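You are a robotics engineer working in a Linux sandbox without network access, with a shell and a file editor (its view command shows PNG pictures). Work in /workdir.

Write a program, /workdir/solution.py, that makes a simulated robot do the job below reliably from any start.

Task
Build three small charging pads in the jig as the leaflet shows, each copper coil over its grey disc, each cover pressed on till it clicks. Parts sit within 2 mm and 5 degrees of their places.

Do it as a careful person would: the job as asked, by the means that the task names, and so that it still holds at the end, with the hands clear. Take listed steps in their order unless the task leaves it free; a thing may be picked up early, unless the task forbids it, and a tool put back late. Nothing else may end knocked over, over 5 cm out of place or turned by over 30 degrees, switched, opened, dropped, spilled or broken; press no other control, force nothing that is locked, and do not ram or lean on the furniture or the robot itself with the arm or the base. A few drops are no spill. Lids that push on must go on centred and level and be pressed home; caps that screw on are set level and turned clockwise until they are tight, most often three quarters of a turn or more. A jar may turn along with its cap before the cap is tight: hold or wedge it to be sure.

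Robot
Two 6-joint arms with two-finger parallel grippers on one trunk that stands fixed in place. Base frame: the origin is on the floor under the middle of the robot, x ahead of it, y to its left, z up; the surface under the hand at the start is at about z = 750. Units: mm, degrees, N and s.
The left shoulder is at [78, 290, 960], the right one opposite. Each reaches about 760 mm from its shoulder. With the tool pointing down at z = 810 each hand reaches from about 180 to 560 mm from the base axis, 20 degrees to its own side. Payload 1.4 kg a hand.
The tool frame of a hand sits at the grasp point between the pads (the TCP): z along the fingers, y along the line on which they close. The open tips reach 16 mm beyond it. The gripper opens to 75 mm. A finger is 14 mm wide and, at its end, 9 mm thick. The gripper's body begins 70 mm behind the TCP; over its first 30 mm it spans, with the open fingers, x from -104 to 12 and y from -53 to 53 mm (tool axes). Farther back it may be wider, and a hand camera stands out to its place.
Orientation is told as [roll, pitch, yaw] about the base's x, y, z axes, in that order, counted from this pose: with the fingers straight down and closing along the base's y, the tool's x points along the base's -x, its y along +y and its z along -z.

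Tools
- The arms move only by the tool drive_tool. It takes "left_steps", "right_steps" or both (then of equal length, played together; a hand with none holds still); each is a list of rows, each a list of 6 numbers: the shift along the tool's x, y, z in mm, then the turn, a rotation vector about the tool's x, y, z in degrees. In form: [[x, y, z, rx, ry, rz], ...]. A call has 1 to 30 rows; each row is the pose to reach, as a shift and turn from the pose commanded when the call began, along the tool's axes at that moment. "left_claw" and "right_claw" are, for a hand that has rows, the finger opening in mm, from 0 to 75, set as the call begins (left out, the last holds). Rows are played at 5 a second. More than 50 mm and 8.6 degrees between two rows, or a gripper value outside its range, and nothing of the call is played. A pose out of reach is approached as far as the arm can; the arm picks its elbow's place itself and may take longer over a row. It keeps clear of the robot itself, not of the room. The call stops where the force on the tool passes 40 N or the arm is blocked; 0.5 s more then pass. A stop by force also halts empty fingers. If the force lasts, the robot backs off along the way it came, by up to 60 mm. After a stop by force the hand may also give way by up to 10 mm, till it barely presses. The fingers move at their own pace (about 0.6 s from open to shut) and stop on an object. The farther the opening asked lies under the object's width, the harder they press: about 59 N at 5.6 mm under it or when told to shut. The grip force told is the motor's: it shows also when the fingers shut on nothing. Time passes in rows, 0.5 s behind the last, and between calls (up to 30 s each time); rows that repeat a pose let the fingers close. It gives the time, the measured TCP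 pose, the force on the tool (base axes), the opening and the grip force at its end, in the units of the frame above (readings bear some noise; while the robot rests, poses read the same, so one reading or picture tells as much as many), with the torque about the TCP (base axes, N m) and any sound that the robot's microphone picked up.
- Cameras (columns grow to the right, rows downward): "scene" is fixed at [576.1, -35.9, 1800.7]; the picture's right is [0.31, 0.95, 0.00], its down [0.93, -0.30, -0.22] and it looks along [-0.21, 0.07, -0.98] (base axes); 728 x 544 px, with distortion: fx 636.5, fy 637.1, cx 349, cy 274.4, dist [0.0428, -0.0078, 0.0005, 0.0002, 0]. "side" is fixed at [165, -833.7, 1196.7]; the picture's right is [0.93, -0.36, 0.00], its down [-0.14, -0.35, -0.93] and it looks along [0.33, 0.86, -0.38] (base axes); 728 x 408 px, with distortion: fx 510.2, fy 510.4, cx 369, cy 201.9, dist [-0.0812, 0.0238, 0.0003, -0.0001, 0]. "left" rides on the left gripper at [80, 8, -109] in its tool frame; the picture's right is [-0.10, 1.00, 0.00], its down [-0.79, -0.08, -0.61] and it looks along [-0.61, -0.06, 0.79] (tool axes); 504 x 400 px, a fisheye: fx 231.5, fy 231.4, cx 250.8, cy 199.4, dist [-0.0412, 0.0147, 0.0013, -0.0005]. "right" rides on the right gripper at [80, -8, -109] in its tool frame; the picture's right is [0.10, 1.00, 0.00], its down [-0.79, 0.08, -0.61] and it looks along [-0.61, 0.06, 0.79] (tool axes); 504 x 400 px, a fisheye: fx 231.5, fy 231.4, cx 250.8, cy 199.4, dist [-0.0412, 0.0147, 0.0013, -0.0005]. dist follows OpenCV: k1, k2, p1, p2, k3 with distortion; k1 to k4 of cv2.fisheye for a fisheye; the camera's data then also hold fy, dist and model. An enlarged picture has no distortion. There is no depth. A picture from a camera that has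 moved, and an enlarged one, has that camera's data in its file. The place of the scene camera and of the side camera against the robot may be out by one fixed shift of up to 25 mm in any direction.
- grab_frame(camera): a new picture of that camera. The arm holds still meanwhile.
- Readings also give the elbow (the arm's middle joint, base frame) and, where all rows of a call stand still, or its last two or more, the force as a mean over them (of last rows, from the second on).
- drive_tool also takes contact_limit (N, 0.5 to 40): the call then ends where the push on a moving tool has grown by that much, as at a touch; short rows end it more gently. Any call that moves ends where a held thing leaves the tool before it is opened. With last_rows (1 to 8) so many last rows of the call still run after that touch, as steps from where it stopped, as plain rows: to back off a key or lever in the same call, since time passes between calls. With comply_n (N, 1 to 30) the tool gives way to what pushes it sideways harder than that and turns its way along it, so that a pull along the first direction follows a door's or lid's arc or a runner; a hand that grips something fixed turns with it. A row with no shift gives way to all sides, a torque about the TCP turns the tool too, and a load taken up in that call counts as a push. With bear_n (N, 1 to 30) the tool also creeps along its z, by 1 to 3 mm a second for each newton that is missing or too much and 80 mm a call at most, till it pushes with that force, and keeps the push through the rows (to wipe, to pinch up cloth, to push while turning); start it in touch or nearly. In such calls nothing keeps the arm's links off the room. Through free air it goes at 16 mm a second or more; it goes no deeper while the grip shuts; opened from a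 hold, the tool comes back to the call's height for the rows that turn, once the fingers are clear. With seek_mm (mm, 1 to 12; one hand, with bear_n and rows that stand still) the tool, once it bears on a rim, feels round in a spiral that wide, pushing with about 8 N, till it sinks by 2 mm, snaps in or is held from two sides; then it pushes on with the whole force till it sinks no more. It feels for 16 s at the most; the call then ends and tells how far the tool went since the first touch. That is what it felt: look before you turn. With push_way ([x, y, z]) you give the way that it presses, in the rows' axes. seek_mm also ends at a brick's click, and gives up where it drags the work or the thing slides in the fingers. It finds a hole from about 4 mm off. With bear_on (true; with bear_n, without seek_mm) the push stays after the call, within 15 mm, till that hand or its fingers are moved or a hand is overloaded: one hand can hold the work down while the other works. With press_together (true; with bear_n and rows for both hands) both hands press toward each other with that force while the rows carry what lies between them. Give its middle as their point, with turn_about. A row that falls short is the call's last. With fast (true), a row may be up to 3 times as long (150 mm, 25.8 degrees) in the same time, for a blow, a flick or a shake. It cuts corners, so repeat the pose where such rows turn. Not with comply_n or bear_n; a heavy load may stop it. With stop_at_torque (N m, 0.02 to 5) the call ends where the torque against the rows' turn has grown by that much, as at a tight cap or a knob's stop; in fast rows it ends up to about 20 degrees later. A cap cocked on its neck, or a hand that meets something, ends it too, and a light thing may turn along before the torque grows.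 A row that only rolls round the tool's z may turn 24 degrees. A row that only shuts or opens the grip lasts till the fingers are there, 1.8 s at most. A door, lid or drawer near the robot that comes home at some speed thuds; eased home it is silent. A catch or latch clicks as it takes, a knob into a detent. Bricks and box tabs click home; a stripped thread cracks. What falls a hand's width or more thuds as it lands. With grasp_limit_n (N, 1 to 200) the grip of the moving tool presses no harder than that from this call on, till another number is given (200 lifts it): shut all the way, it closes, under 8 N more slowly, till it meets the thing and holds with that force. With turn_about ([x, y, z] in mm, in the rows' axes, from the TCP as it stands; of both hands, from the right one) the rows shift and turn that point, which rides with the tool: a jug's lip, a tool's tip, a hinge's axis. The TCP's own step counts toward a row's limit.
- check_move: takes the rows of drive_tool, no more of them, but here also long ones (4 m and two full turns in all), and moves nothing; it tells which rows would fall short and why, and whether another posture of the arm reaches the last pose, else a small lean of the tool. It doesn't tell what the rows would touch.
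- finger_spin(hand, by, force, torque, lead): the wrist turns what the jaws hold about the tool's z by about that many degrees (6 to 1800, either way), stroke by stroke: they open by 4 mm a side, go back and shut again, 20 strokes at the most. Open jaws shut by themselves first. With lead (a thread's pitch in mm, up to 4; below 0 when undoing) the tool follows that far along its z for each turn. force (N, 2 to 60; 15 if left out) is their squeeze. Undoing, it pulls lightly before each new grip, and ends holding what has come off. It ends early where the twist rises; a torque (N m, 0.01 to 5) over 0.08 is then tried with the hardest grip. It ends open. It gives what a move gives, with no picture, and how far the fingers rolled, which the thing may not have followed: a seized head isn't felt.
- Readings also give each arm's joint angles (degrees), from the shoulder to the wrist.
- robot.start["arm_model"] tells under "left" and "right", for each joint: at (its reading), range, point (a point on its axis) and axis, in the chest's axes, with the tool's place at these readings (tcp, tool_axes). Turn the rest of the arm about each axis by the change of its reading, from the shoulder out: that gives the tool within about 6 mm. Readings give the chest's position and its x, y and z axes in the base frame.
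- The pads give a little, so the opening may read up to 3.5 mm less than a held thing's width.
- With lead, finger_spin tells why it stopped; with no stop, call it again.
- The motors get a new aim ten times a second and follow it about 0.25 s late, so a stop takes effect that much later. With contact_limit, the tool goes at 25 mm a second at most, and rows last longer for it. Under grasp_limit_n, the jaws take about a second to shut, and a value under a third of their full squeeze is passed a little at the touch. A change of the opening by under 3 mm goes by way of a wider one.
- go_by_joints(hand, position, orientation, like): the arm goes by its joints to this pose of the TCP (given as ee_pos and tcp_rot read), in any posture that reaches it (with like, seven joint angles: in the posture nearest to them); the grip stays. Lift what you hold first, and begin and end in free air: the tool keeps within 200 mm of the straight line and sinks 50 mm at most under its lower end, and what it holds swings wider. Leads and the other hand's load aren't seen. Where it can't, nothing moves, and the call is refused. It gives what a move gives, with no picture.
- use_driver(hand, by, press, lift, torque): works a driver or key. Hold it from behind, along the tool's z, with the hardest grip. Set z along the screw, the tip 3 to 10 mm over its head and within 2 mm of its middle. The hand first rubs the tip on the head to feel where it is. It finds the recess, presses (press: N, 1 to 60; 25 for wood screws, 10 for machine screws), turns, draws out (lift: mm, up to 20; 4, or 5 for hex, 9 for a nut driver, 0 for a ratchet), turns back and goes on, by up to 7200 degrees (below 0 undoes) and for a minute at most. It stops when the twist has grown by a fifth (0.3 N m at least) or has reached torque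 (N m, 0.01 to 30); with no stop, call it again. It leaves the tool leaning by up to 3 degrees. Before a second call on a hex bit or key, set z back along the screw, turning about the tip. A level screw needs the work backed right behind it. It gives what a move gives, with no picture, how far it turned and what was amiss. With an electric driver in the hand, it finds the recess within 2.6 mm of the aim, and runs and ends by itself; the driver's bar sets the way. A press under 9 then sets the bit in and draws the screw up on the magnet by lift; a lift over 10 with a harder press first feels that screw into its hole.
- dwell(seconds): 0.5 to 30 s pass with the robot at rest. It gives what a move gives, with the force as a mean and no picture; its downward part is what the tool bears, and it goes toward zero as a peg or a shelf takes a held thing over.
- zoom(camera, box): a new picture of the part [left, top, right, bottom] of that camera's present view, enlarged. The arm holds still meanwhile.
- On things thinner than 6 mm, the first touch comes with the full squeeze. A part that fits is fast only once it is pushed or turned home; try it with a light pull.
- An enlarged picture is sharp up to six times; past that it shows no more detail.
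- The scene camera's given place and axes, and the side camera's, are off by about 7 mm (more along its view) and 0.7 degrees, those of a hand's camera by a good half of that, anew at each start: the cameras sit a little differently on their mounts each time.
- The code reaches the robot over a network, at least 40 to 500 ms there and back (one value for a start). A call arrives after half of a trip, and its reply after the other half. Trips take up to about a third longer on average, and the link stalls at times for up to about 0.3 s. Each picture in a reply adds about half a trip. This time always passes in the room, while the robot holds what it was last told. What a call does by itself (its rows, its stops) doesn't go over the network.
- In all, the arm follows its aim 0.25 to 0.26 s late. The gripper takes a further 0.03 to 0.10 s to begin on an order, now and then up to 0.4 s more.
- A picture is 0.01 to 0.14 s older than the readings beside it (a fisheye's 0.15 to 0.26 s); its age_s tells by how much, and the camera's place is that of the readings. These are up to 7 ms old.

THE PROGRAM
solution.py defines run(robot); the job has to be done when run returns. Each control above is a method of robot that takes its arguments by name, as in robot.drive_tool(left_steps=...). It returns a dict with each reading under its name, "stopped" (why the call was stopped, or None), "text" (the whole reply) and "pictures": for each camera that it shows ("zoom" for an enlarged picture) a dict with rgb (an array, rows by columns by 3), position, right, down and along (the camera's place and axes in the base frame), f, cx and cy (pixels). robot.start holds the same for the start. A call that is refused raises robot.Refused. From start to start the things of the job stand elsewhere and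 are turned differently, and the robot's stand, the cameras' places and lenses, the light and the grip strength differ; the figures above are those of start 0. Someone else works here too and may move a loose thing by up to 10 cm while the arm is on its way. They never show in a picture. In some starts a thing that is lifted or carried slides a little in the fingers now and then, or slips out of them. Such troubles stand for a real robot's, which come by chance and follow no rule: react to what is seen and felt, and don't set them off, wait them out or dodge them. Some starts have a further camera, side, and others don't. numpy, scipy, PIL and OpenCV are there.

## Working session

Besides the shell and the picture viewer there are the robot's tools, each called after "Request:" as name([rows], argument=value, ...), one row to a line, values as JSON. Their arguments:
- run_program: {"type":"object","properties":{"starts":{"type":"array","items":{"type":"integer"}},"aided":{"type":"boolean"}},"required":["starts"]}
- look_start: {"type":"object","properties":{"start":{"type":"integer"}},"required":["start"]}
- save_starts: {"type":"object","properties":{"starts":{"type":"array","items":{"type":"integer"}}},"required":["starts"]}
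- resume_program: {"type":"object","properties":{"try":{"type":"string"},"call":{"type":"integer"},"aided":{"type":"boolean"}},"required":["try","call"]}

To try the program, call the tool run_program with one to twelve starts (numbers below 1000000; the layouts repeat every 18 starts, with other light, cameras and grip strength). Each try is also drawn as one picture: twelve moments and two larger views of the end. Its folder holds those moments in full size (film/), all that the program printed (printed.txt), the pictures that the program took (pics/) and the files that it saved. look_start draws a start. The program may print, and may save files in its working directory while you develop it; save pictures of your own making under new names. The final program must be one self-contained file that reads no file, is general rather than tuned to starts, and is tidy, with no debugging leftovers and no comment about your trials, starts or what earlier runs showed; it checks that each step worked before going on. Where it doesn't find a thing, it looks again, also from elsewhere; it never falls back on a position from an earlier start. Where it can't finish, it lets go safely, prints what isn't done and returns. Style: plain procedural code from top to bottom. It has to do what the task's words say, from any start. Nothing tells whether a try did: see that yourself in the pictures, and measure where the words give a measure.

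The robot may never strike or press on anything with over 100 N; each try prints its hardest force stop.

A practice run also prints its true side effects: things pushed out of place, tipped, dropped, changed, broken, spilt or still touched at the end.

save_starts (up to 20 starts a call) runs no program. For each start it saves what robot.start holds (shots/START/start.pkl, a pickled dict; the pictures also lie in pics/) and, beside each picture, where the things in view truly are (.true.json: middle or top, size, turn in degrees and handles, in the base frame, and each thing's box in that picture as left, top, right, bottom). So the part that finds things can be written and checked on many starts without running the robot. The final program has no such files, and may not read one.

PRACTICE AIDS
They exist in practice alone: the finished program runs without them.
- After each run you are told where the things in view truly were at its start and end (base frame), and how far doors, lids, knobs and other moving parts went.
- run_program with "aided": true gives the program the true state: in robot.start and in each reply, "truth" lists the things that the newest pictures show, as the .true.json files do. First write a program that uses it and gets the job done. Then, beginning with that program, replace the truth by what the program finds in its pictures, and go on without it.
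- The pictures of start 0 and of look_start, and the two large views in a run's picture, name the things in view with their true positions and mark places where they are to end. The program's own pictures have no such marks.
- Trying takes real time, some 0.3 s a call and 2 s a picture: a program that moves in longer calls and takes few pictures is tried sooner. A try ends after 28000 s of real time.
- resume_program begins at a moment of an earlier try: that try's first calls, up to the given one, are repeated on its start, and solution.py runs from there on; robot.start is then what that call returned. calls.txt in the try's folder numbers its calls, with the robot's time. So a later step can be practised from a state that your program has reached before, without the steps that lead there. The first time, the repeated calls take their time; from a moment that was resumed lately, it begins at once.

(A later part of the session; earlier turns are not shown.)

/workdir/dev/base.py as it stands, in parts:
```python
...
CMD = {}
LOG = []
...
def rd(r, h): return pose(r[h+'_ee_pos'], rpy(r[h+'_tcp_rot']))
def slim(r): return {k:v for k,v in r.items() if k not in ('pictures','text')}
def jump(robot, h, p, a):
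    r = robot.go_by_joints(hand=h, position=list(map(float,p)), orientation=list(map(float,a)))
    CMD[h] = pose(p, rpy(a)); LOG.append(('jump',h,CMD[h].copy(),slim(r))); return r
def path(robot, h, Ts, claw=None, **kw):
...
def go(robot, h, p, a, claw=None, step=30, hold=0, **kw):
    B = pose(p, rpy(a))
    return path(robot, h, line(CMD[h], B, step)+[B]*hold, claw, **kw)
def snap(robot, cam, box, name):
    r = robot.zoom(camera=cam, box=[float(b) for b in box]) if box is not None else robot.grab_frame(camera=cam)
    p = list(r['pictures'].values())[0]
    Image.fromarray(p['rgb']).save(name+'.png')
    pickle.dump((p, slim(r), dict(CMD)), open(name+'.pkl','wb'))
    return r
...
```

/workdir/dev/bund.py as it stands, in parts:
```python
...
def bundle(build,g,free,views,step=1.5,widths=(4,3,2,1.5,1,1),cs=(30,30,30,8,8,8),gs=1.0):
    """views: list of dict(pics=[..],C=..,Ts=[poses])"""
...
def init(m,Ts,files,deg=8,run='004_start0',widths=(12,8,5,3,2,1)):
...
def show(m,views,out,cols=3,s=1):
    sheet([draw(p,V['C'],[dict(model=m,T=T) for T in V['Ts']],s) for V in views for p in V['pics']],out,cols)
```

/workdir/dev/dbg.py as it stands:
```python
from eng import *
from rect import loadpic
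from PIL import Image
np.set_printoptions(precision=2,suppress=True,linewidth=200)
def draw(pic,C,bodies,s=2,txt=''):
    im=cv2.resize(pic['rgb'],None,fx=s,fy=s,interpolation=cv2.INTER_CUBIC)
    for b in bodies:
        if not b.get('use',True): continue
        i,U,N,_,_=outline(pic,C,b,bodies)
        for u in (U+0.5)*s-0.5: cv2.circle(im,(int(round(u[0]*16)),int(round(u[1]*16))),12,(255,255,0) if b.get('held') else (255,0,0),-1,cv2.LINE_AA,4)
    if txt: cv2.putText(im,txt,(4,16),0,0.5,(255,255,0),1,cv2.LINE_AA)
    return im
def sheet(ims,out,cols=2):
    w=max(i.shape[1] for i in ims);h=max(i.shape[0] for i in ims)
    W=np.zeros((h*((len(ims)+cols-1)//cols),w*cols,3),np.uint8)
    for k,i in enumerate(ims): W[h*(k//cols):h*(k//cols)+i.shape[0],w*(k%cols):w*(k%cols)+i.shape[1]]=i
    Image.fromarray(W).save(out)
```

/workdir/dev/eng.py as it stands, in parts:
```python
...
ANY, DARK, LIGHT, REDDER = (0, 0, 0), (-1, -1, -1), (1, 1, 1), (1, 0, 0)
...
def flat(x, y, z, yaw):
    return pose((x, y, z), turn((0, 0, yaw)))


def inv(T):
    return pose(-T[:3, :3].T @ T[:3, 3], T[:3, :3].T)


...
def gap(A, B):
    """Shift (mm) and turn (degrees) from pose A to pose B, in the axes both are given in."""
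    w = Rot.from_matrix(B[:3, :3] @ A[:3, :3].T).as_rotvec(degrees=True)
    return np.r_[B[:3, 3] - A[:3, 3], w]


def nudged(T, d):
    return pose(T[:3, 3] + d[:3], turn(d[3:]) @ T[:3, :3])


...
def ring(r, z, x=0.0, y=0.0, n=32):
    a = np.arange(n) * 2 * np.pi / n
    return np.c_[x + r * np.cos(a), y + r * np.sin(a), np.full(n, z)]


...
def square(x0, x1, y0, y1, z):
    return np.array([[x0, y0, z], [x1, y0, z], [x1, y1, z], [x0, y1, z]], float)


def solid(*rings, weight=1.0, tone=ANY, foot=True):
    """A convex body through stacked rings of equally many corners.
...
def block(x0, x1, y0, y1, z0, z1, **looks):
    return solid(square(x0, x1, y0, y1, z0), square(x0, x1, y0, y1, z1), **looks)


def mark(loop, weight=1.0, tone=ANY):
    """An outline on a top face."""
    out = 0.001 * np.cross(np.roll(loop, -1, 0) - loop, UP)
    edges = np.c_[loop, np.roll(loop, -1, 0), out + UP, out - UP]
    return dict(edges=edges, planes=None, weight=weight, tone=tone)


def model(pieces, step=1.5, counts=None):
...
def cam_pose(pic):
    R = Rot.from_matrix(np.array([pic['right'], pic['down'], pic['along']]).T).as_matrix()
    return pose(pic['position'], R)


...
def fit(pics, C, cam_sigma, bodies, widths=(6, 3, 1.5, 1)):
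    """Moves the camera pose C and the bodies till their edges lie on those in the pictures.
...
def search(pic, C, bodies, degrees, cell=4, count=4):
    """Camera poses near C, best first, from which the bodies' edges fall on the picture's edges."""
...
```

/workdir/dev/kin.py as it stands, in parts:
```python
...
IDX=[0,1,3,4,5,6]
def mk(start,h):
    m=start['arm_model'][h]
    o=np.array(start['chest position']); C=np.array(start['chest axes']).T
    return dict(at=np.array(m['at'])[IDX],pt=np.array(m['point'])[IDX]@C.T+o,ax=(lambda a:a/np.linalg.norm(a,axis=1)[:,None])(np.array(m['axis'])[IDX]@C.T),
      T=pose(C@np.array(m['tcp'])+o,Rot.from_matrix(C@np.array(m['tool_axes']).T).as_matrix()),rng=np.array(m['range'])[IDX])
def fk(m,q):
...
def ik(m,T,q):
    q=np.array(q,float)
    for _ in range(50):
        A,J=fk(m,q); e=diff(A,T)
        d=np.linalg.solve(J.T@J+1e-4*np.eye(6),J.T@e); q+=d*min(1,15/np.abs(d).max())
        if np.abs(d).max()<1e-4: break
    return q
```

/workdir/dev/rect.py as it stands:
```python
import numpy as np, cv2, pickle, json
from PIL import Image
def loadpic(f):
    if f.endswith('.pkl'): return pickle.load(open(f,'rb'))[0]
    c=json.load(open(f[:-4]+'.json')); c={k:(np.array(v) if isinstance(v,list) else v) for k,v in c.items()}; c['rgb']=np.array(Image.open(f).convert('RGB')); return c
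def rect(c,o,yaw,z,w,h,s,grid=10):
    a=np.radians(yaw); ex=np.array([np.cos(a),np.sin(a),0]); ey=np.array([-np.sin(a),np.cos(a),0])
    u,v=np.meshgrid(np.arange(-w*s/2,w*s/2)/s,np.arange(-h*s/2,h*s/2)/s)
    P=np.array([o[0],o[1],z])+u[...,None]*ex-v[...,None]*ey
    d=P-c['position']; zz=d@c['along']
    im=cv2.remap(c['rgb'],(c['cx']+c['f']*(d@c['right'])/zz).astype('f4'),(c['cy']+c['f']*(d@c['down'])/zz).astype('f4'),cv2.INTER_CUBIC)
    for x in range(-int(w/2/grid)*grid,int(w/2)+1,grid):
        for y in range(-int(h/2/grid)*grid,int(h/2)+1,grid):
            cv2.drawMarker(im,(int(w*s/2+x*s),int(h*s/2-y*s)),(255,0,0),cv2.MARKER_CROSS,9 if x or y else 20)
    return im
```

View /workdir/a.png

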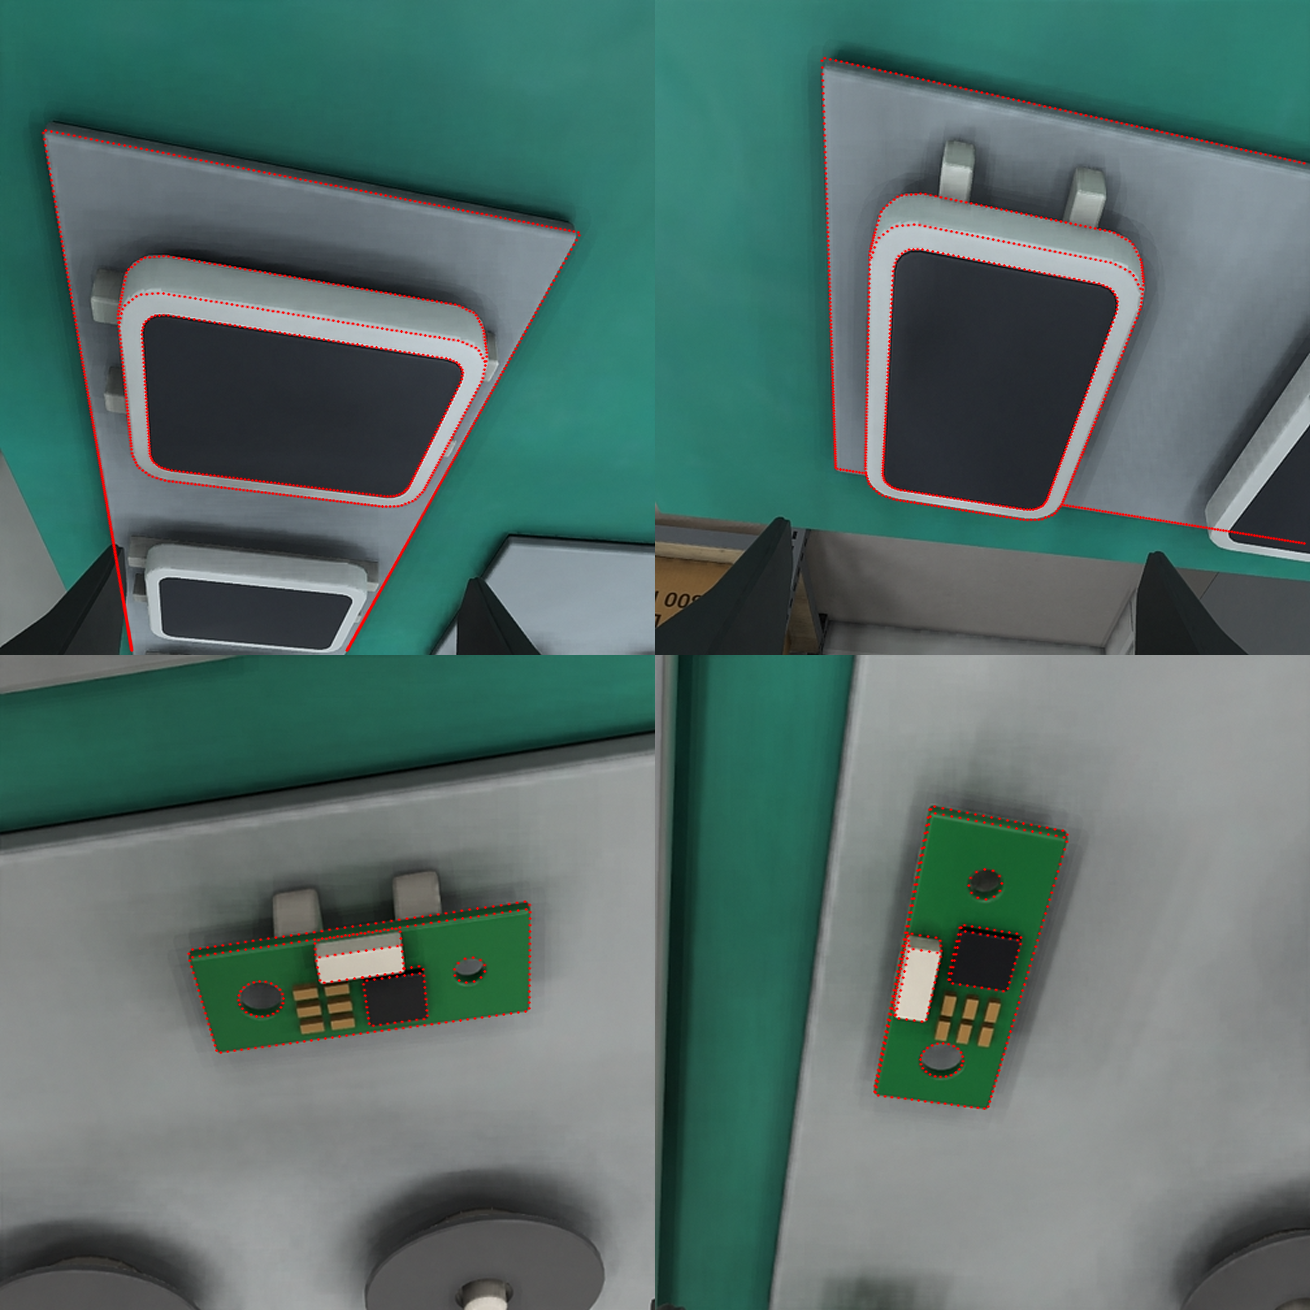

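```bash
cd /workdir/dev
cat > g5.py <<'E'
from bund import *
def board(g):
    o=[mark(square(-g['bx0'],g['bx1'],-g['by'],g['by'],g['bz']),tone=REDDER)]
    for y in (190,114,38):
        x=g['dx']; o+=[solid(ring(22.5,0,x,y),ring(22.5,g['dt'],x,y),tone=DARK),mark(ring(g['dh'],g['dt']+.03,x,y,16))]
    for y in (-190,-114,-38):
        x=g['dx']; o+=[solid(ring(g['cr'],0,x,y),ring(g['cr'],g['ct'],x,y),tone=(0,-1,-1)),mark(ring(g['ch'],g['ct']+.03,x,y,16),tone=DARK),mark(ring(g['yr'],g['ct']+.03,x,y,24),tone=LIGHT)]
    for y in (190,114,38,-190,-114,-38):
        o+=[solid(ring(g['pr'],0,x,y,16),ring(g['pr'],g['pz']-1,x,y,16),ring(g['pr']-g['pc'],g['pz'],x,y,16),foot=False)]
    for y in (-100,0,100):
        x=g['px']; o+=[block(x-8.45,x+8.45,y-22,y+22,0,1.4,tone=(-1,0,0)),block(x-8.3,x-4.15,y-5.5,y+5.5,1.4,4.45,tone=REDDER)]
    return o
g=dict(bx0=65,bx1=65,by=225,bz=-11,dx=29.5,dt=2,dh=5,cr=20,ct=2,ch=5,yr=8.5,pr=4,pz=6,pc=1,px=-47.5)
m=model(board(g),1.5); views=[]
for st,T in ((0,flat(498,-14,766,0.4)),(4,flat(465.5,2,766,0.6)),(6,flat(510,-49,766,-0.8))):
    views+=init(m,[T],[f'peg_{h}_{k}_w+peg_{h}_{k}' for h in ('left','right') for k in range(3)],run=f'005_start{st}',widths=(6,4,3,2,1))
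g=bundle(board,g,list(g),views,1.5,(5,4,3,2,1.5,1,1))
show(model(board(g),1.5),[views[i] for i in (7,16)],'../a.png',2,1.3)
E
python3 g5.py
```

```text
peg_left_0_w+peg_left_0 0.56 [-1.99 -2.01 -4.65  0.3  -3.41 -0.89]
peg_left_1_w+peg_left_1 0.47 [-1.13 -5.35 -2.6   0.47 -3.43 -0.97]
peg_left_2_w+peg_left_2 0.5 [-0.27 -2.14 -1.21  0.49 -3.31 -0.77]
peg_right_0_w+peg_right_0 0.59 [ 8.68 -6.65 -0.61  0.8   2.5   0.48]
peg_right_1_w+peg_right_1 0.49 [ 5.98 -0.99 -3.32  0.74  2.65  0.74]
peg_right_2_w+peg_right_2 0.52 [ 7.32 -4.95 -2.22  0.39  2.61  0.95]
peg_left_0_w+peg_left_0 0.56 [-2.77 10.65  2.13 -1.79  1.68 -0.15]
peg_left_1_w+peg_left_1 0.48 [-1.6  10.09 -0.53 -1.58  1.65 -0.37]
peg_left_2_w+peg_left_2 0.51 [-3.08 11.19 -0.17 -1.25  1.8  -0.84]
peg_right_0_w+peg_right_0 0.58 [ 5.08 -7.06 -0.42 -1.44 -0.29  3.39]
peg_right_1_w+peg_right_1 0.5 [ 8.36 -1.92  0.04 -1.63 -0.83  3.53]
peg_right_2_w+peg_right_2 0.54 [ 6.97 -6.44  0.43 -2.3  -0.48  3.22]
peg_left_0_w+peg_left_0 0.52 [ 5.09  2.33 -8.16  0.22 -1.14 -1.23]
peg_left_1_w+peg_left_1 0.45 [ 5.26 -3.01 -7.01  0.6  -1.3  -1.33]
peg_left_2_w+peg_left_2 0.48 [ 6.45  1.52 -5.76  0.64 -1.14 -1.29]
peg_right_0_w+peg_right_0 0.58 [-0.1   0.1  -4.55  2.24  1.02 -1.34]
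peg_right_1_w+peg_right_1 0.51 [-4.64  2.26 -6.5   2.19  1.38 -1.04]
peg_right_2_w+peg_right_2 0.52 [-2.1   1.33 -5.19  2.09  1.29 -0.62]
match 0.5141218133139394 bx0=65.34(0.50) bx1=64.99(0.51) by=224.87(0.05) bz=-10.95(0.07) dx=29.61(0.50) dt=1.76(0.04) dh=5.44(0.05) cr=19.77(0.02) ct=1.65(0.04) ch=5.16(0.04) yr=8.57(0.03) pr=3.96(0.04) pz=5.10(0.04) pc=-0.17(0.04) px=-47.26(0.50)
```

View /workdir/a.png

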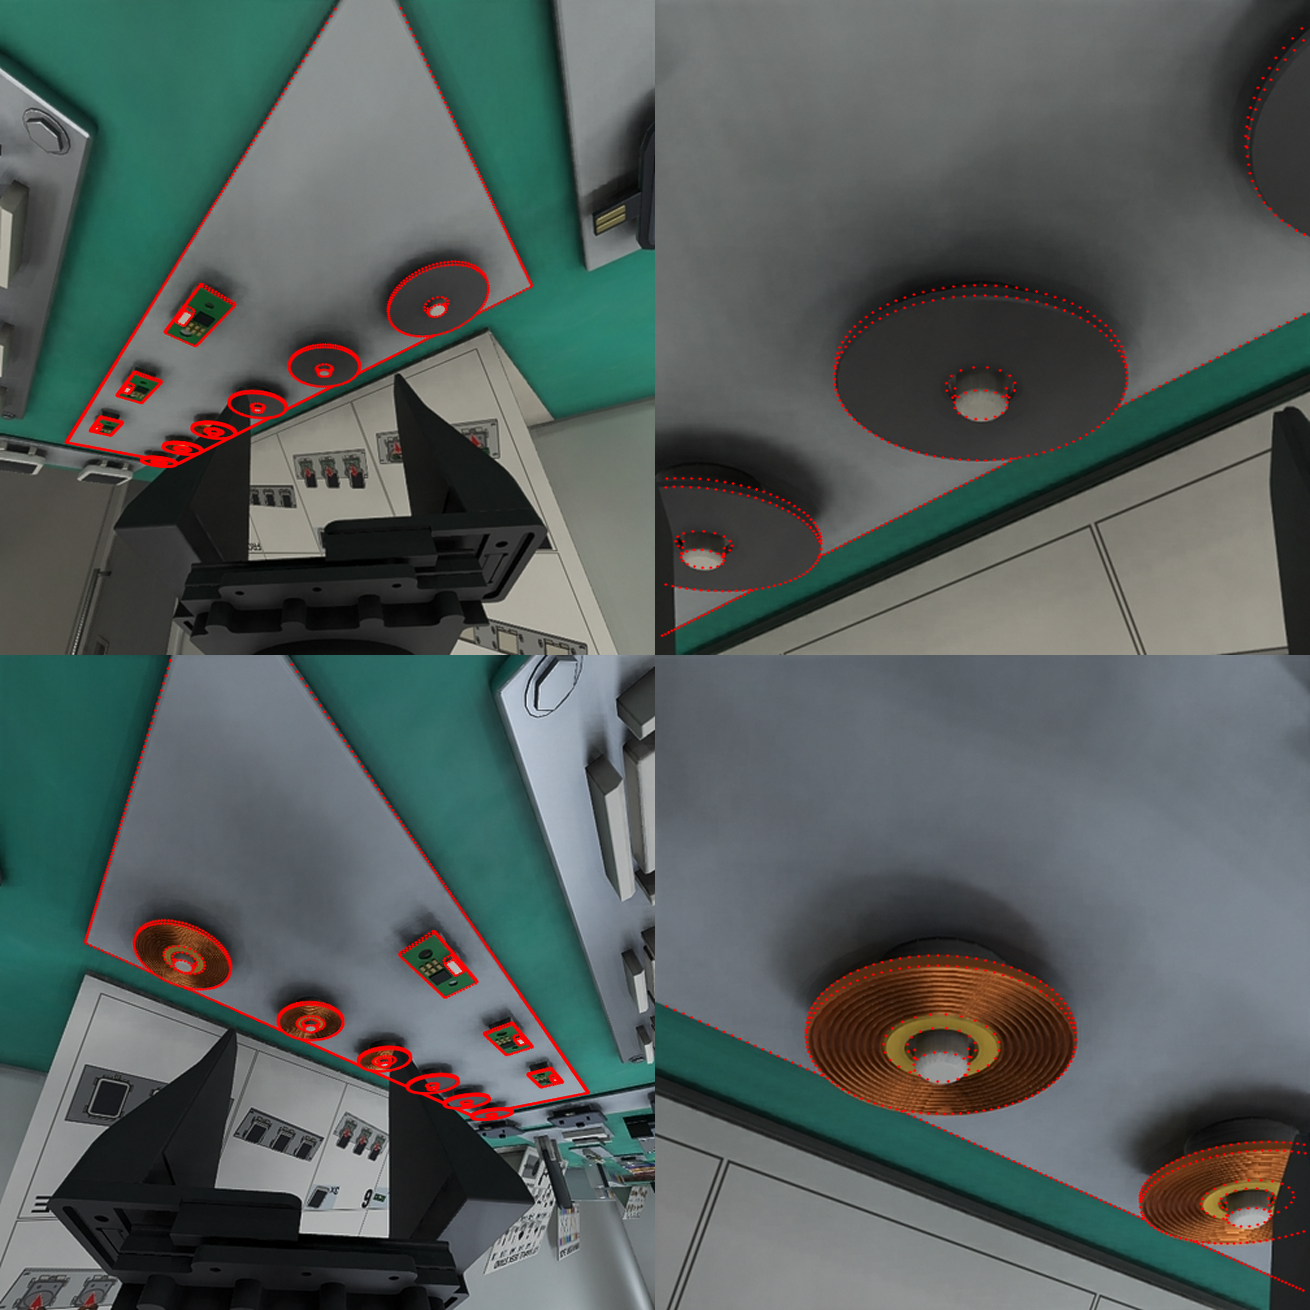

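```bash
cd /workdir
(cat dev/base.py; grep -v "^from base" dev/kin.py; cat <<'E'
def run(robot):
    tr={}
    for t in robot.start['truth']: tr.setdefault(t['name'],[]).append(t['centre'])
    J=np.array(tr['circuit board'][1])-[110,0,0]
    jump(robot,'right',[260,-450,950],[0,0,0])
    h='left'; m=mk(robot.start,h)
    jump(robot,h,[J[0]+20,J[1],870],[0,-10,0])
    r=go(robot,h,[J[0]+20,J[1],835],[0,-10,0],hold=2)
    q0=ik(m,CMD[h],np.array(r[h+'_joint angles'])[IDX])
    band=np.array([.3,1.2,.9,.9,.7,.6])
    seq=list(np.arange(0,2.6,.25))+list(np.arange(2.25,-2.6,-.25))+list(np.arange(-2.25,0.1,.25))+[2,-2,1.5,-1.5,2.5,-2.5]
    for k,s in enumerate(seq):
        T=fk(m,q0+s*band*[1,1,-1,1,1,1])[0]
        r=path(robot,h,[T,T] if k%2 else [T])
        snap(robot,h,[132,40,372,280],f'st_{k:02d}')
    for k in range(3):
        r=robot.dwell(seconds=3); LOG.append(('dwell',h,CMD[h].copy(),slim(r)))
    pickle.dump((robot.start,LOG),open('log.pkl','wb'))
E
) > solution.py
```

```text
(no output)
```

Request:
run_program(starts=[0], aided=true)

```text
start 0: the program ran to its end; ended at 68 s after 100 calls; force stops 0; side effects: none; picture: runs/006_start0/film.png
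truly, at the start (base frame, mm): bottom shell middle [365.0, 333.0, 771.0], turned -4.0 degrees; ferrite disc middle [526.0, 177.0, 767.0], turned -90.0 degrees; copper coil middle [528.0, -51.0, 767.0], turned -90.0 degrees; circuit board middle [450.0, 86.0, 768.0], turned -90.0 degrees; bottom shell middle [465.0, 326.0, 771.0], turned -4.0 degrees; ferrite disc middle [527.0, 101.0, 767.0], turned -90.0 degrees; copper coil middle [529.0, -127.0, 767.0], turned -90.0 degrees; circuit board middle [451.0, -14.0, 768.0], turned -90.0 degrees; bottom shell middle [565.0, 320.0, 771.0], turned -4.0 degrees; ferrite disc middle [527.0, 25.0, 767.0], turned -90.0 degrees; copper coil middle [529.0, -203.0, 767.0], turned -90.0 degrees; circuit board middle [452.0, -114.0, 768.0], turned -90.0 degrees; top cover middle [364.0, -322.0, 771.0], turned -4.0 degrees; top cover middle [463.0, -329.0, 771.0], turned -4.0 degrees; top cover middle [563.0, -336.0, 771.0], turned -4.0 degrees; peg board middle [498.0, -14.0, 761.0], turned -90.0 degrees
truly, at the end (base frame, mm): bottom shell middle [365.0, 333.0, 771.0], turned -4.0 degrees; ferrite disc middle [526.0, 177.0, 767.0], turned -90.0 degrees; copper coil middle [528.0, -51.0, 767.0], turned -90.0 degrees; circuit board middle [450.0, 86.0, 768.0], turned -90.0 degrees; bottom shell middle [465.0, 326.0, 771.0], turned -4.0 degrees; ferrite disc middle [527.0, 101.0, 767.0], turned -90.0 degrees; copper coil middle [529.0, -127.0, 767.0], turned -90.0 degrees; circuit board middle [451.0, -14.0, 768.0], turned -90.0 degrees; bottom shell middle [565.0, 320.0, 771.0], turned -4.0 degrees; ferrite disc middle [527.0, 25.0, 767.0], turned -90.0 degrees; copper coil middle [529.0, -203.0, 767.0], turned -90.0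 degrees; circuit board middle [452.0, -114.0, 768.0], turned -90.0 degrees; top cover middle [364.0, -322.0, 771.0], turned -4.0 degrees; top cover middle [463.0, -329.0, 771.0], turned -4.0 degrees; top cover middle [563.0, -336.0, 771.0], turned -4.0 degrees; peg board middle [498.0, -14.0, 761.0], turned -90.0 degrees
```

```bash
cd /workdir/dev; cat > an2.py <<'E'
from kin import mk,fk,ik,IDX,rd
from dbg import *
import pickle, geo
S,L=pickle.load(open('../runs/006_start0/log.pkl','rb'))
h='left'; m=mk(S,h)
g=dict(px0=55.4,px1=55.0,py=154.3,z0=-6,bx=35.7,by=20.8,bz=9.7,cw=0.01,ch=1,wz=14.4,wy=28.5,wt=3.9,s0=22,s1=36,wx=39.5,e0=7,e1=22)
o=geo.jig(g); o[0]=mark(square(-55.4,55,-154.3,154.3,0),tone=REDDER)
b=dict(model=model(o,2),T=flat(341,-15,756,0.4),sigma=np.zeros(6))
X=nudged(inv(rd(S,h))@cam_pose(S['pictures'][h]),np.array([-0.48,-0.27,3.22,-0.33,-0.14,0.33]))
E=None; A=[];Bq=[]
for k,(kind,_,Cm,r) in enumerate(L[3:]):
    q=np.array(r[h+'_joint angles'])[IDX]; qc=ik(m,Cm,q); qm=ik(m,rd(r,h),q)
    if k==0: q0=qc
    J=fk(m,qm)[1]; Jm=J.copy(); Jm[:3]*=180/np.pi/1000
    tau=Jm.T@np.r_[r[h+'_contact_force'],r[h+'_torque']]; A.append(np.radians(qc-qm)); Bq.append(tau)
    if kind=='dwell': print('dwell',qm-q0); continue
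    p=loadpic(f'../runs/006_start0/st_{k:02d}.pkl')
    if E is None:
        res=[]
        for C in search(p,cam_pose(p),[b],8): C=fit([p],C,[20,20,20,5,5,5],[b],(8,5,3,2,1)); res.append((b['match'],C))
        C=max(res,key=lambda r:r[0])[1]
    else: C=fit([p],rd(r,h)@E,[5,5,5,2,2,2],[b],(4,3,2,1,1))
    E=inv(rd(r,h))@C
    qt=ik(m,C@inv(X),qm)
    print(k,'%.2f'%(qc-q0)[1],'lag',qc-qm,'true-read',qt-qm,gap(rd(r,h),C@inv(X))[:3],'%.2f'%b['match'])
A=np.array(A);Bq=np.array(Bq)
print([np.polyfit(A[:,i],Bq[:,i],1) for i in range(6)])
E
python3 an2.py
```

```text
0 0.00 lag [-0.3   0.81  0.81 -0.72  0.63  0.5 ] true-read [ 3.2  -2.46  4.65 -4.16  1.65  2.18] [-16.82 -12.35  -1.98] 0.63
1 0.30 lag [-0.22  1.03  0.67 -0.59  0.72  0.55] true-read [ 3.21 -2.53  4.78 -4.27  1.69  2.24] [-16.76 -12.3   -1.97] 0.63
2 0.60 lag [-0.16  0.92  0.28 -0.22  0.59  0.53] true-read [ 3.17 -2.87  4.73 -4.26  1.51  2.14] [-16.32 -13.08   0.76] 0.63
3 0.90 lag [-0.08  1.09  0.11 -0.02  0.67  0.48] true-read [ 3.18 -2.5   4.75 -4.26  1.63  2.17] [-16.67 -12.2   -2.02] 0.63
4 1.20 lag [-0.02  1.4  -0.15  0.24  0.84  0.62] true-read [ 3.16 -2.48  4.72 -4.23  1.63  2.17] [-16.57 -12.14  -2.01] 0.63
5 1.50 lag [ 0.02  1.46 -0.56  0.55  0.69  0.4 ] true-read [ 3.13 -2.35  4.52 -4.11  1.62  2.21] [-16.11 -12.23  -2.12] 0.63
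6 1.80 lag [-0.03  1.2  -0.56  0.61  0.65  0.46] true-read [ 3.   -2.63  4.73 -4.27  1.56  2.16] [-15.44 -11.69  -0.96] 0.63
7 2.10 lag [ 0.06  1.54 -0.9   0.99  0.76  0.64] true-read [ 3.02 -2.4   4.6  -4.11  1.59  2.2 ] [-15.78 -11.49  -2.03] 0.63
8 2.40 lag [ 0.08  1.44 -1.02  1.02  0.72  0.76] true-read [ 2.96 -2.42  4.69 -4.26  1.56  2.22] [-15.29 -11.34  -2.22] 0.62
9 2.70 lag [ 0.08  1.21 -0.94  0.69  0.57  0.35] true-read [ 2.88 -2.35  4.58 -4.13  1.5   2.23] [-15.   -10.97  -2.35] 0.62
10 3.00 lag [ 0.14  1.46 -1.12  0.89  0.73  0.38] true-read [ 2.87 -2.38  4.61 -4.14  1.53  2.22] [-14.91 -10.83  -2.24] 0.63
11 2.70 lag [ 0.06  1.16 -0.85  0.64  0.56  0.22] true-read [ 2.87 -2.38  4.64 -4.18  1.53  2.21] [-14.87 -10.81  -2.34] 0.62
12 2.40 lag [ 0.05  0.84 -0.61  0.41  0.39  0.14] true-read [ 2.93 -2.37  4.63 -4.16  1.53  2.28] [-15.22 -11.18  -2.34] 0.62
13 2.10 lag [-0.05  0.57 -0.41  0.04  0.21 -0.05] true-read [ 2.91 -2.34  4.59 -4.21  1.53  2.24] [-14.87 -11.3   -2.42] 0.62
14 1.80 lag [-0.03  0.2  -0.04 -0.33  0.11 -0.21] true-read [ 3.01 -2.4   4.71 -4.22  1.6   2.23] [-15.59 -11.3   -2.49] 0.61
15 1.50 lag [-0.07 -0.11  0.22 -0.58 -0.06 -0.33] true-read [ 3.04 -2.41  4.74 -4.25  1.6   2.26] [-15.76 -11.42  -2.57] 0.61
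16 1.20 lag [-0.08 -0.29  0.27 -0.58 -0.23 -0.3 ] true-read [ 3.1  -2.3   4.57 -4.1   1.62  2.32] [-16.03 -11.85  -2.67] 0.62
17 0.90 lag [-0.17 -0.61  0.52 -0.82 -0.4  -0.46] true-read [ 3.09 -2.33  4.62 -4.14  1.62  2.3 ] [-16.03 -11.72  -2.67] 0.62
18 0.60 lag [-0.18 -0.9   0.31 -0.39 -0.5  -0.52] true-read [ 3.15 -2.32  4.48 -4.01  1.7   2.32] [-16.07 -12.01  -2.13] 0.62
19 0.30 lag [-0.23 -1.11  0.41 -0.36 -0.6  -0.62] true-read [ 3.17 -2.24  4.49 -4.05  1.78  2.3 ] [-16.11 -11.9   -2.69] 0.62
20 0.00 lag [-0.3  -1.49  0.78 -0.64 -0.77 -0.66] true-read [ 3.18 -2.32  4.65 -4.12  1.78  2.36] [-16.39 -11.68  -2.77] 0.61
21 -0.30 lag [-0.31 -1.64  0.6  -0.57 -0.49 -0.54] true-read [ 3.23 -2.2   4.48 -4.07  1.84  2.32] [-16.29 -12.05  -2.99] 0.61
22 -0.60 lag [-0.39 -1.85  0.93 -0.85 -0.67 -0.67] true-read [ 3.22 -2.16  4.58 -4.14  1.8   2.28] [-16.6  -11.8   -3.67] 0.61
23 -0.90 lag [-0.38 -1.43  0.38 -0.54 -0.66 -0.39] true-read [ 3.22 -2.21  4.48 -4.06  1.82  2.33] [-16.37 -11.98  -2.98] 0.62
24 -1.20 lag [-0.45 -1.74  0.64 -0.79 -0.83 -0.53] true-read [ 3.21 -2.24  4.55 -4.16  1.8   2.32] [-16.31 -12.06  -3.02] 0.62
25 -1.50 lag [-0.48 -1.72  0.8  -0.76 -0.77 -0.48] true-read [ 3.23 -2.26  4.54 -4.12  1.83  2.32] [-16.46 -12.1   -2.81] 0.62
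26 -1.80 lag [-0.42 -1.45  0.28 -0.52 -0.8  -0.56] true-read [ 3.32 -1.96  4.18 -3.91  1.88  2.28] [-16.51 -12.68  -3.5 ] 0.62
27 -2.10 lag [-0.4  -1.72  0.53 -0.57 -0.59 -0.5 ] true-read [ 3.28 -2.24  4.5  -4.12  2.07  2.41] [-16.16 -12.01  -2.88] 0.62
28 -2.40 lag [-0.3  -1.77  0.76 -0.71 -0.55 -0.63] true-read [ 3.27 -2.26  4.64 -4.19  1.89  2.22] [-16.79 -11.84  -3.31] 0.63
29 -2.70 lag [-0.28 -1.51  0.54 -0.52 -0.46 -0.43] true-read [ 3.22 -2.31  4.64 -4.13  1.93  2.3 ] [-16.57 -11.51  -2.95] 0.63
30 -3.00 lag [-0.33 -1.74  0.67 -0.64 -0.56 -0.55] true-read [ 3.24 -2.29  4.55 -4.13  1.97  2.28] [-16.31 -11.85  -2.77] 0.63
31 -2.70 lag [-0.25 -1.44  0.44 -0.42 -0.38 -0.4 ] true-read [ 3.23 -2.3   4.56 -4.13  1.96  2.28] [-16.28 -11.78  -2.69] 0.64
32 -2.40 lag [-0.23 -1.2   0.29 -0.29 -0.29 -0.31] true-read [ 3.17 -2.38  4.66 -4.24  1.88  2.21] [-16.08 -11.62  -2.56] 0.63
33 -2.10 lag [-0.13 -0.88  0.04 -0.05 -0.11 -0.13] true-read [ 3.19 -2.37  4.63 -4.21  1.88  2.24] [-16.18 -11.78  -2.51] 0.63
34 -1.80 lag [-0.04 -0.58 -0.18  0.18  0.07  0.04] true-read [ 3.2  -2.38  4.64 -4.21  1.88  2.25] [-16.26 -11.84  -2.48] 0.64
35 -1.50 lag [-0.07 -0.28 -0.41  0.4   0.1   0.18] true-read [ 3.08 -2.38  4.65 -4.22  1.73  2.24] [-15.92 -11.52  -2.43] 0.63
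36 -1.20 lag [ 0.04 -0.03 -0.55  0.51  0.34  0.26] true-read [ 3.12 -2.44  4.74 -4.33  1.79  2.17] [-15.92 -11.59  -2.4 ] 0.63
37 -0.90 lag [ 0.03  0.28 -0.84  0.71  0.43  0.32] true-read [ 3.04 -2.43  4.65 -4.2   1.72  2.17] [-15.73 -11.24  -2.17] 0.64
38 -0.60 lag [ 0.06  0.57 -1.02  0.9   0.6   0.42] true-read [ 3.   -2.42  4.66 -4.21  1.71  2.17] [-15.47 -11.04  -2.21] 0.63
39 -0.30 lag [ 0.06  0.84 -1.2   1.04  0.4   0.49] true-read [ 2.92 -2.46  4.7  -4.23  1.65  2.22] [-15.2  -10.73  -2.09] 0.63
40 0.00 lag [ 0.13  1.12 -0.87  0.56  0.55  0.42] true-read [ 2.92 -2.49  4.79 -4.34  1.66  2.14] [-15.07 -10.73  -2.32] 0.64
41 2.40 lag [ 0.26  1.04 -0.86  0.46  0.64  0.55] true-read [ 2.83 -2.36  4.71 -4.36  1.46  2.15] [-14.59 -10.96  -2.82] 0.62
42 -2.40 lag [-0.39 -1.85  1.06 -1.65 -0.73 -0.9 ] true-read [ 3.33 -1.53  4.5  -3.9   2.13  2.5 ] [-17.87 -10.31  -8.06] 0.62
43 1.80 lag [ 0.29  1.31 -0.97  0.71  0.72  0.45] true-read [ 2.51  1.19 -0.66  1.18  0.03  2.91] [-16.65 -12.03  -5.79] 0.22
44 -1.80 lag [-0.29 -1.95  1.05 -1.37 -0.81 -0.7 ] true-read [ 0.69  5.92 -7.82  6.34 -3.01  1.11] [ -8.07 -12.65  -9.49] 0.32
45 3.00 lag [ 0.45  1.36 -1.27  0.93  0.78  0.85] true-read [ 0.43  5.42 -7.17  5.54 -3.33  0.81] [ -6.95 -12.2   -8.79] 0.33
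46 -3.00 lag [-0.4  -1.55  0.91 -1.6  -0.96 -0.87] true-read [ 3.4  -1.21  4.36 -3.5   2.23  2.58] [-19.11  -9.4   -9.82] 0.62
dwell [-0.53 -1.86  1.52 -1.36 -1.35 -1.01]
dwell [-0.56 -1.91  1.6  -1.39 -1.35 -1.04]
dwell [-0.58 -1.95  1.64 -1.4  -1.35 -1.06]
[array([-45.73,  -0.02]), array([24.08,  0.01]), array([-158.34,   -0.3 ]), array([112.49,  -0.  ]), array([ 2.  , -0.04]), array([-28.16,   0.02])]
```

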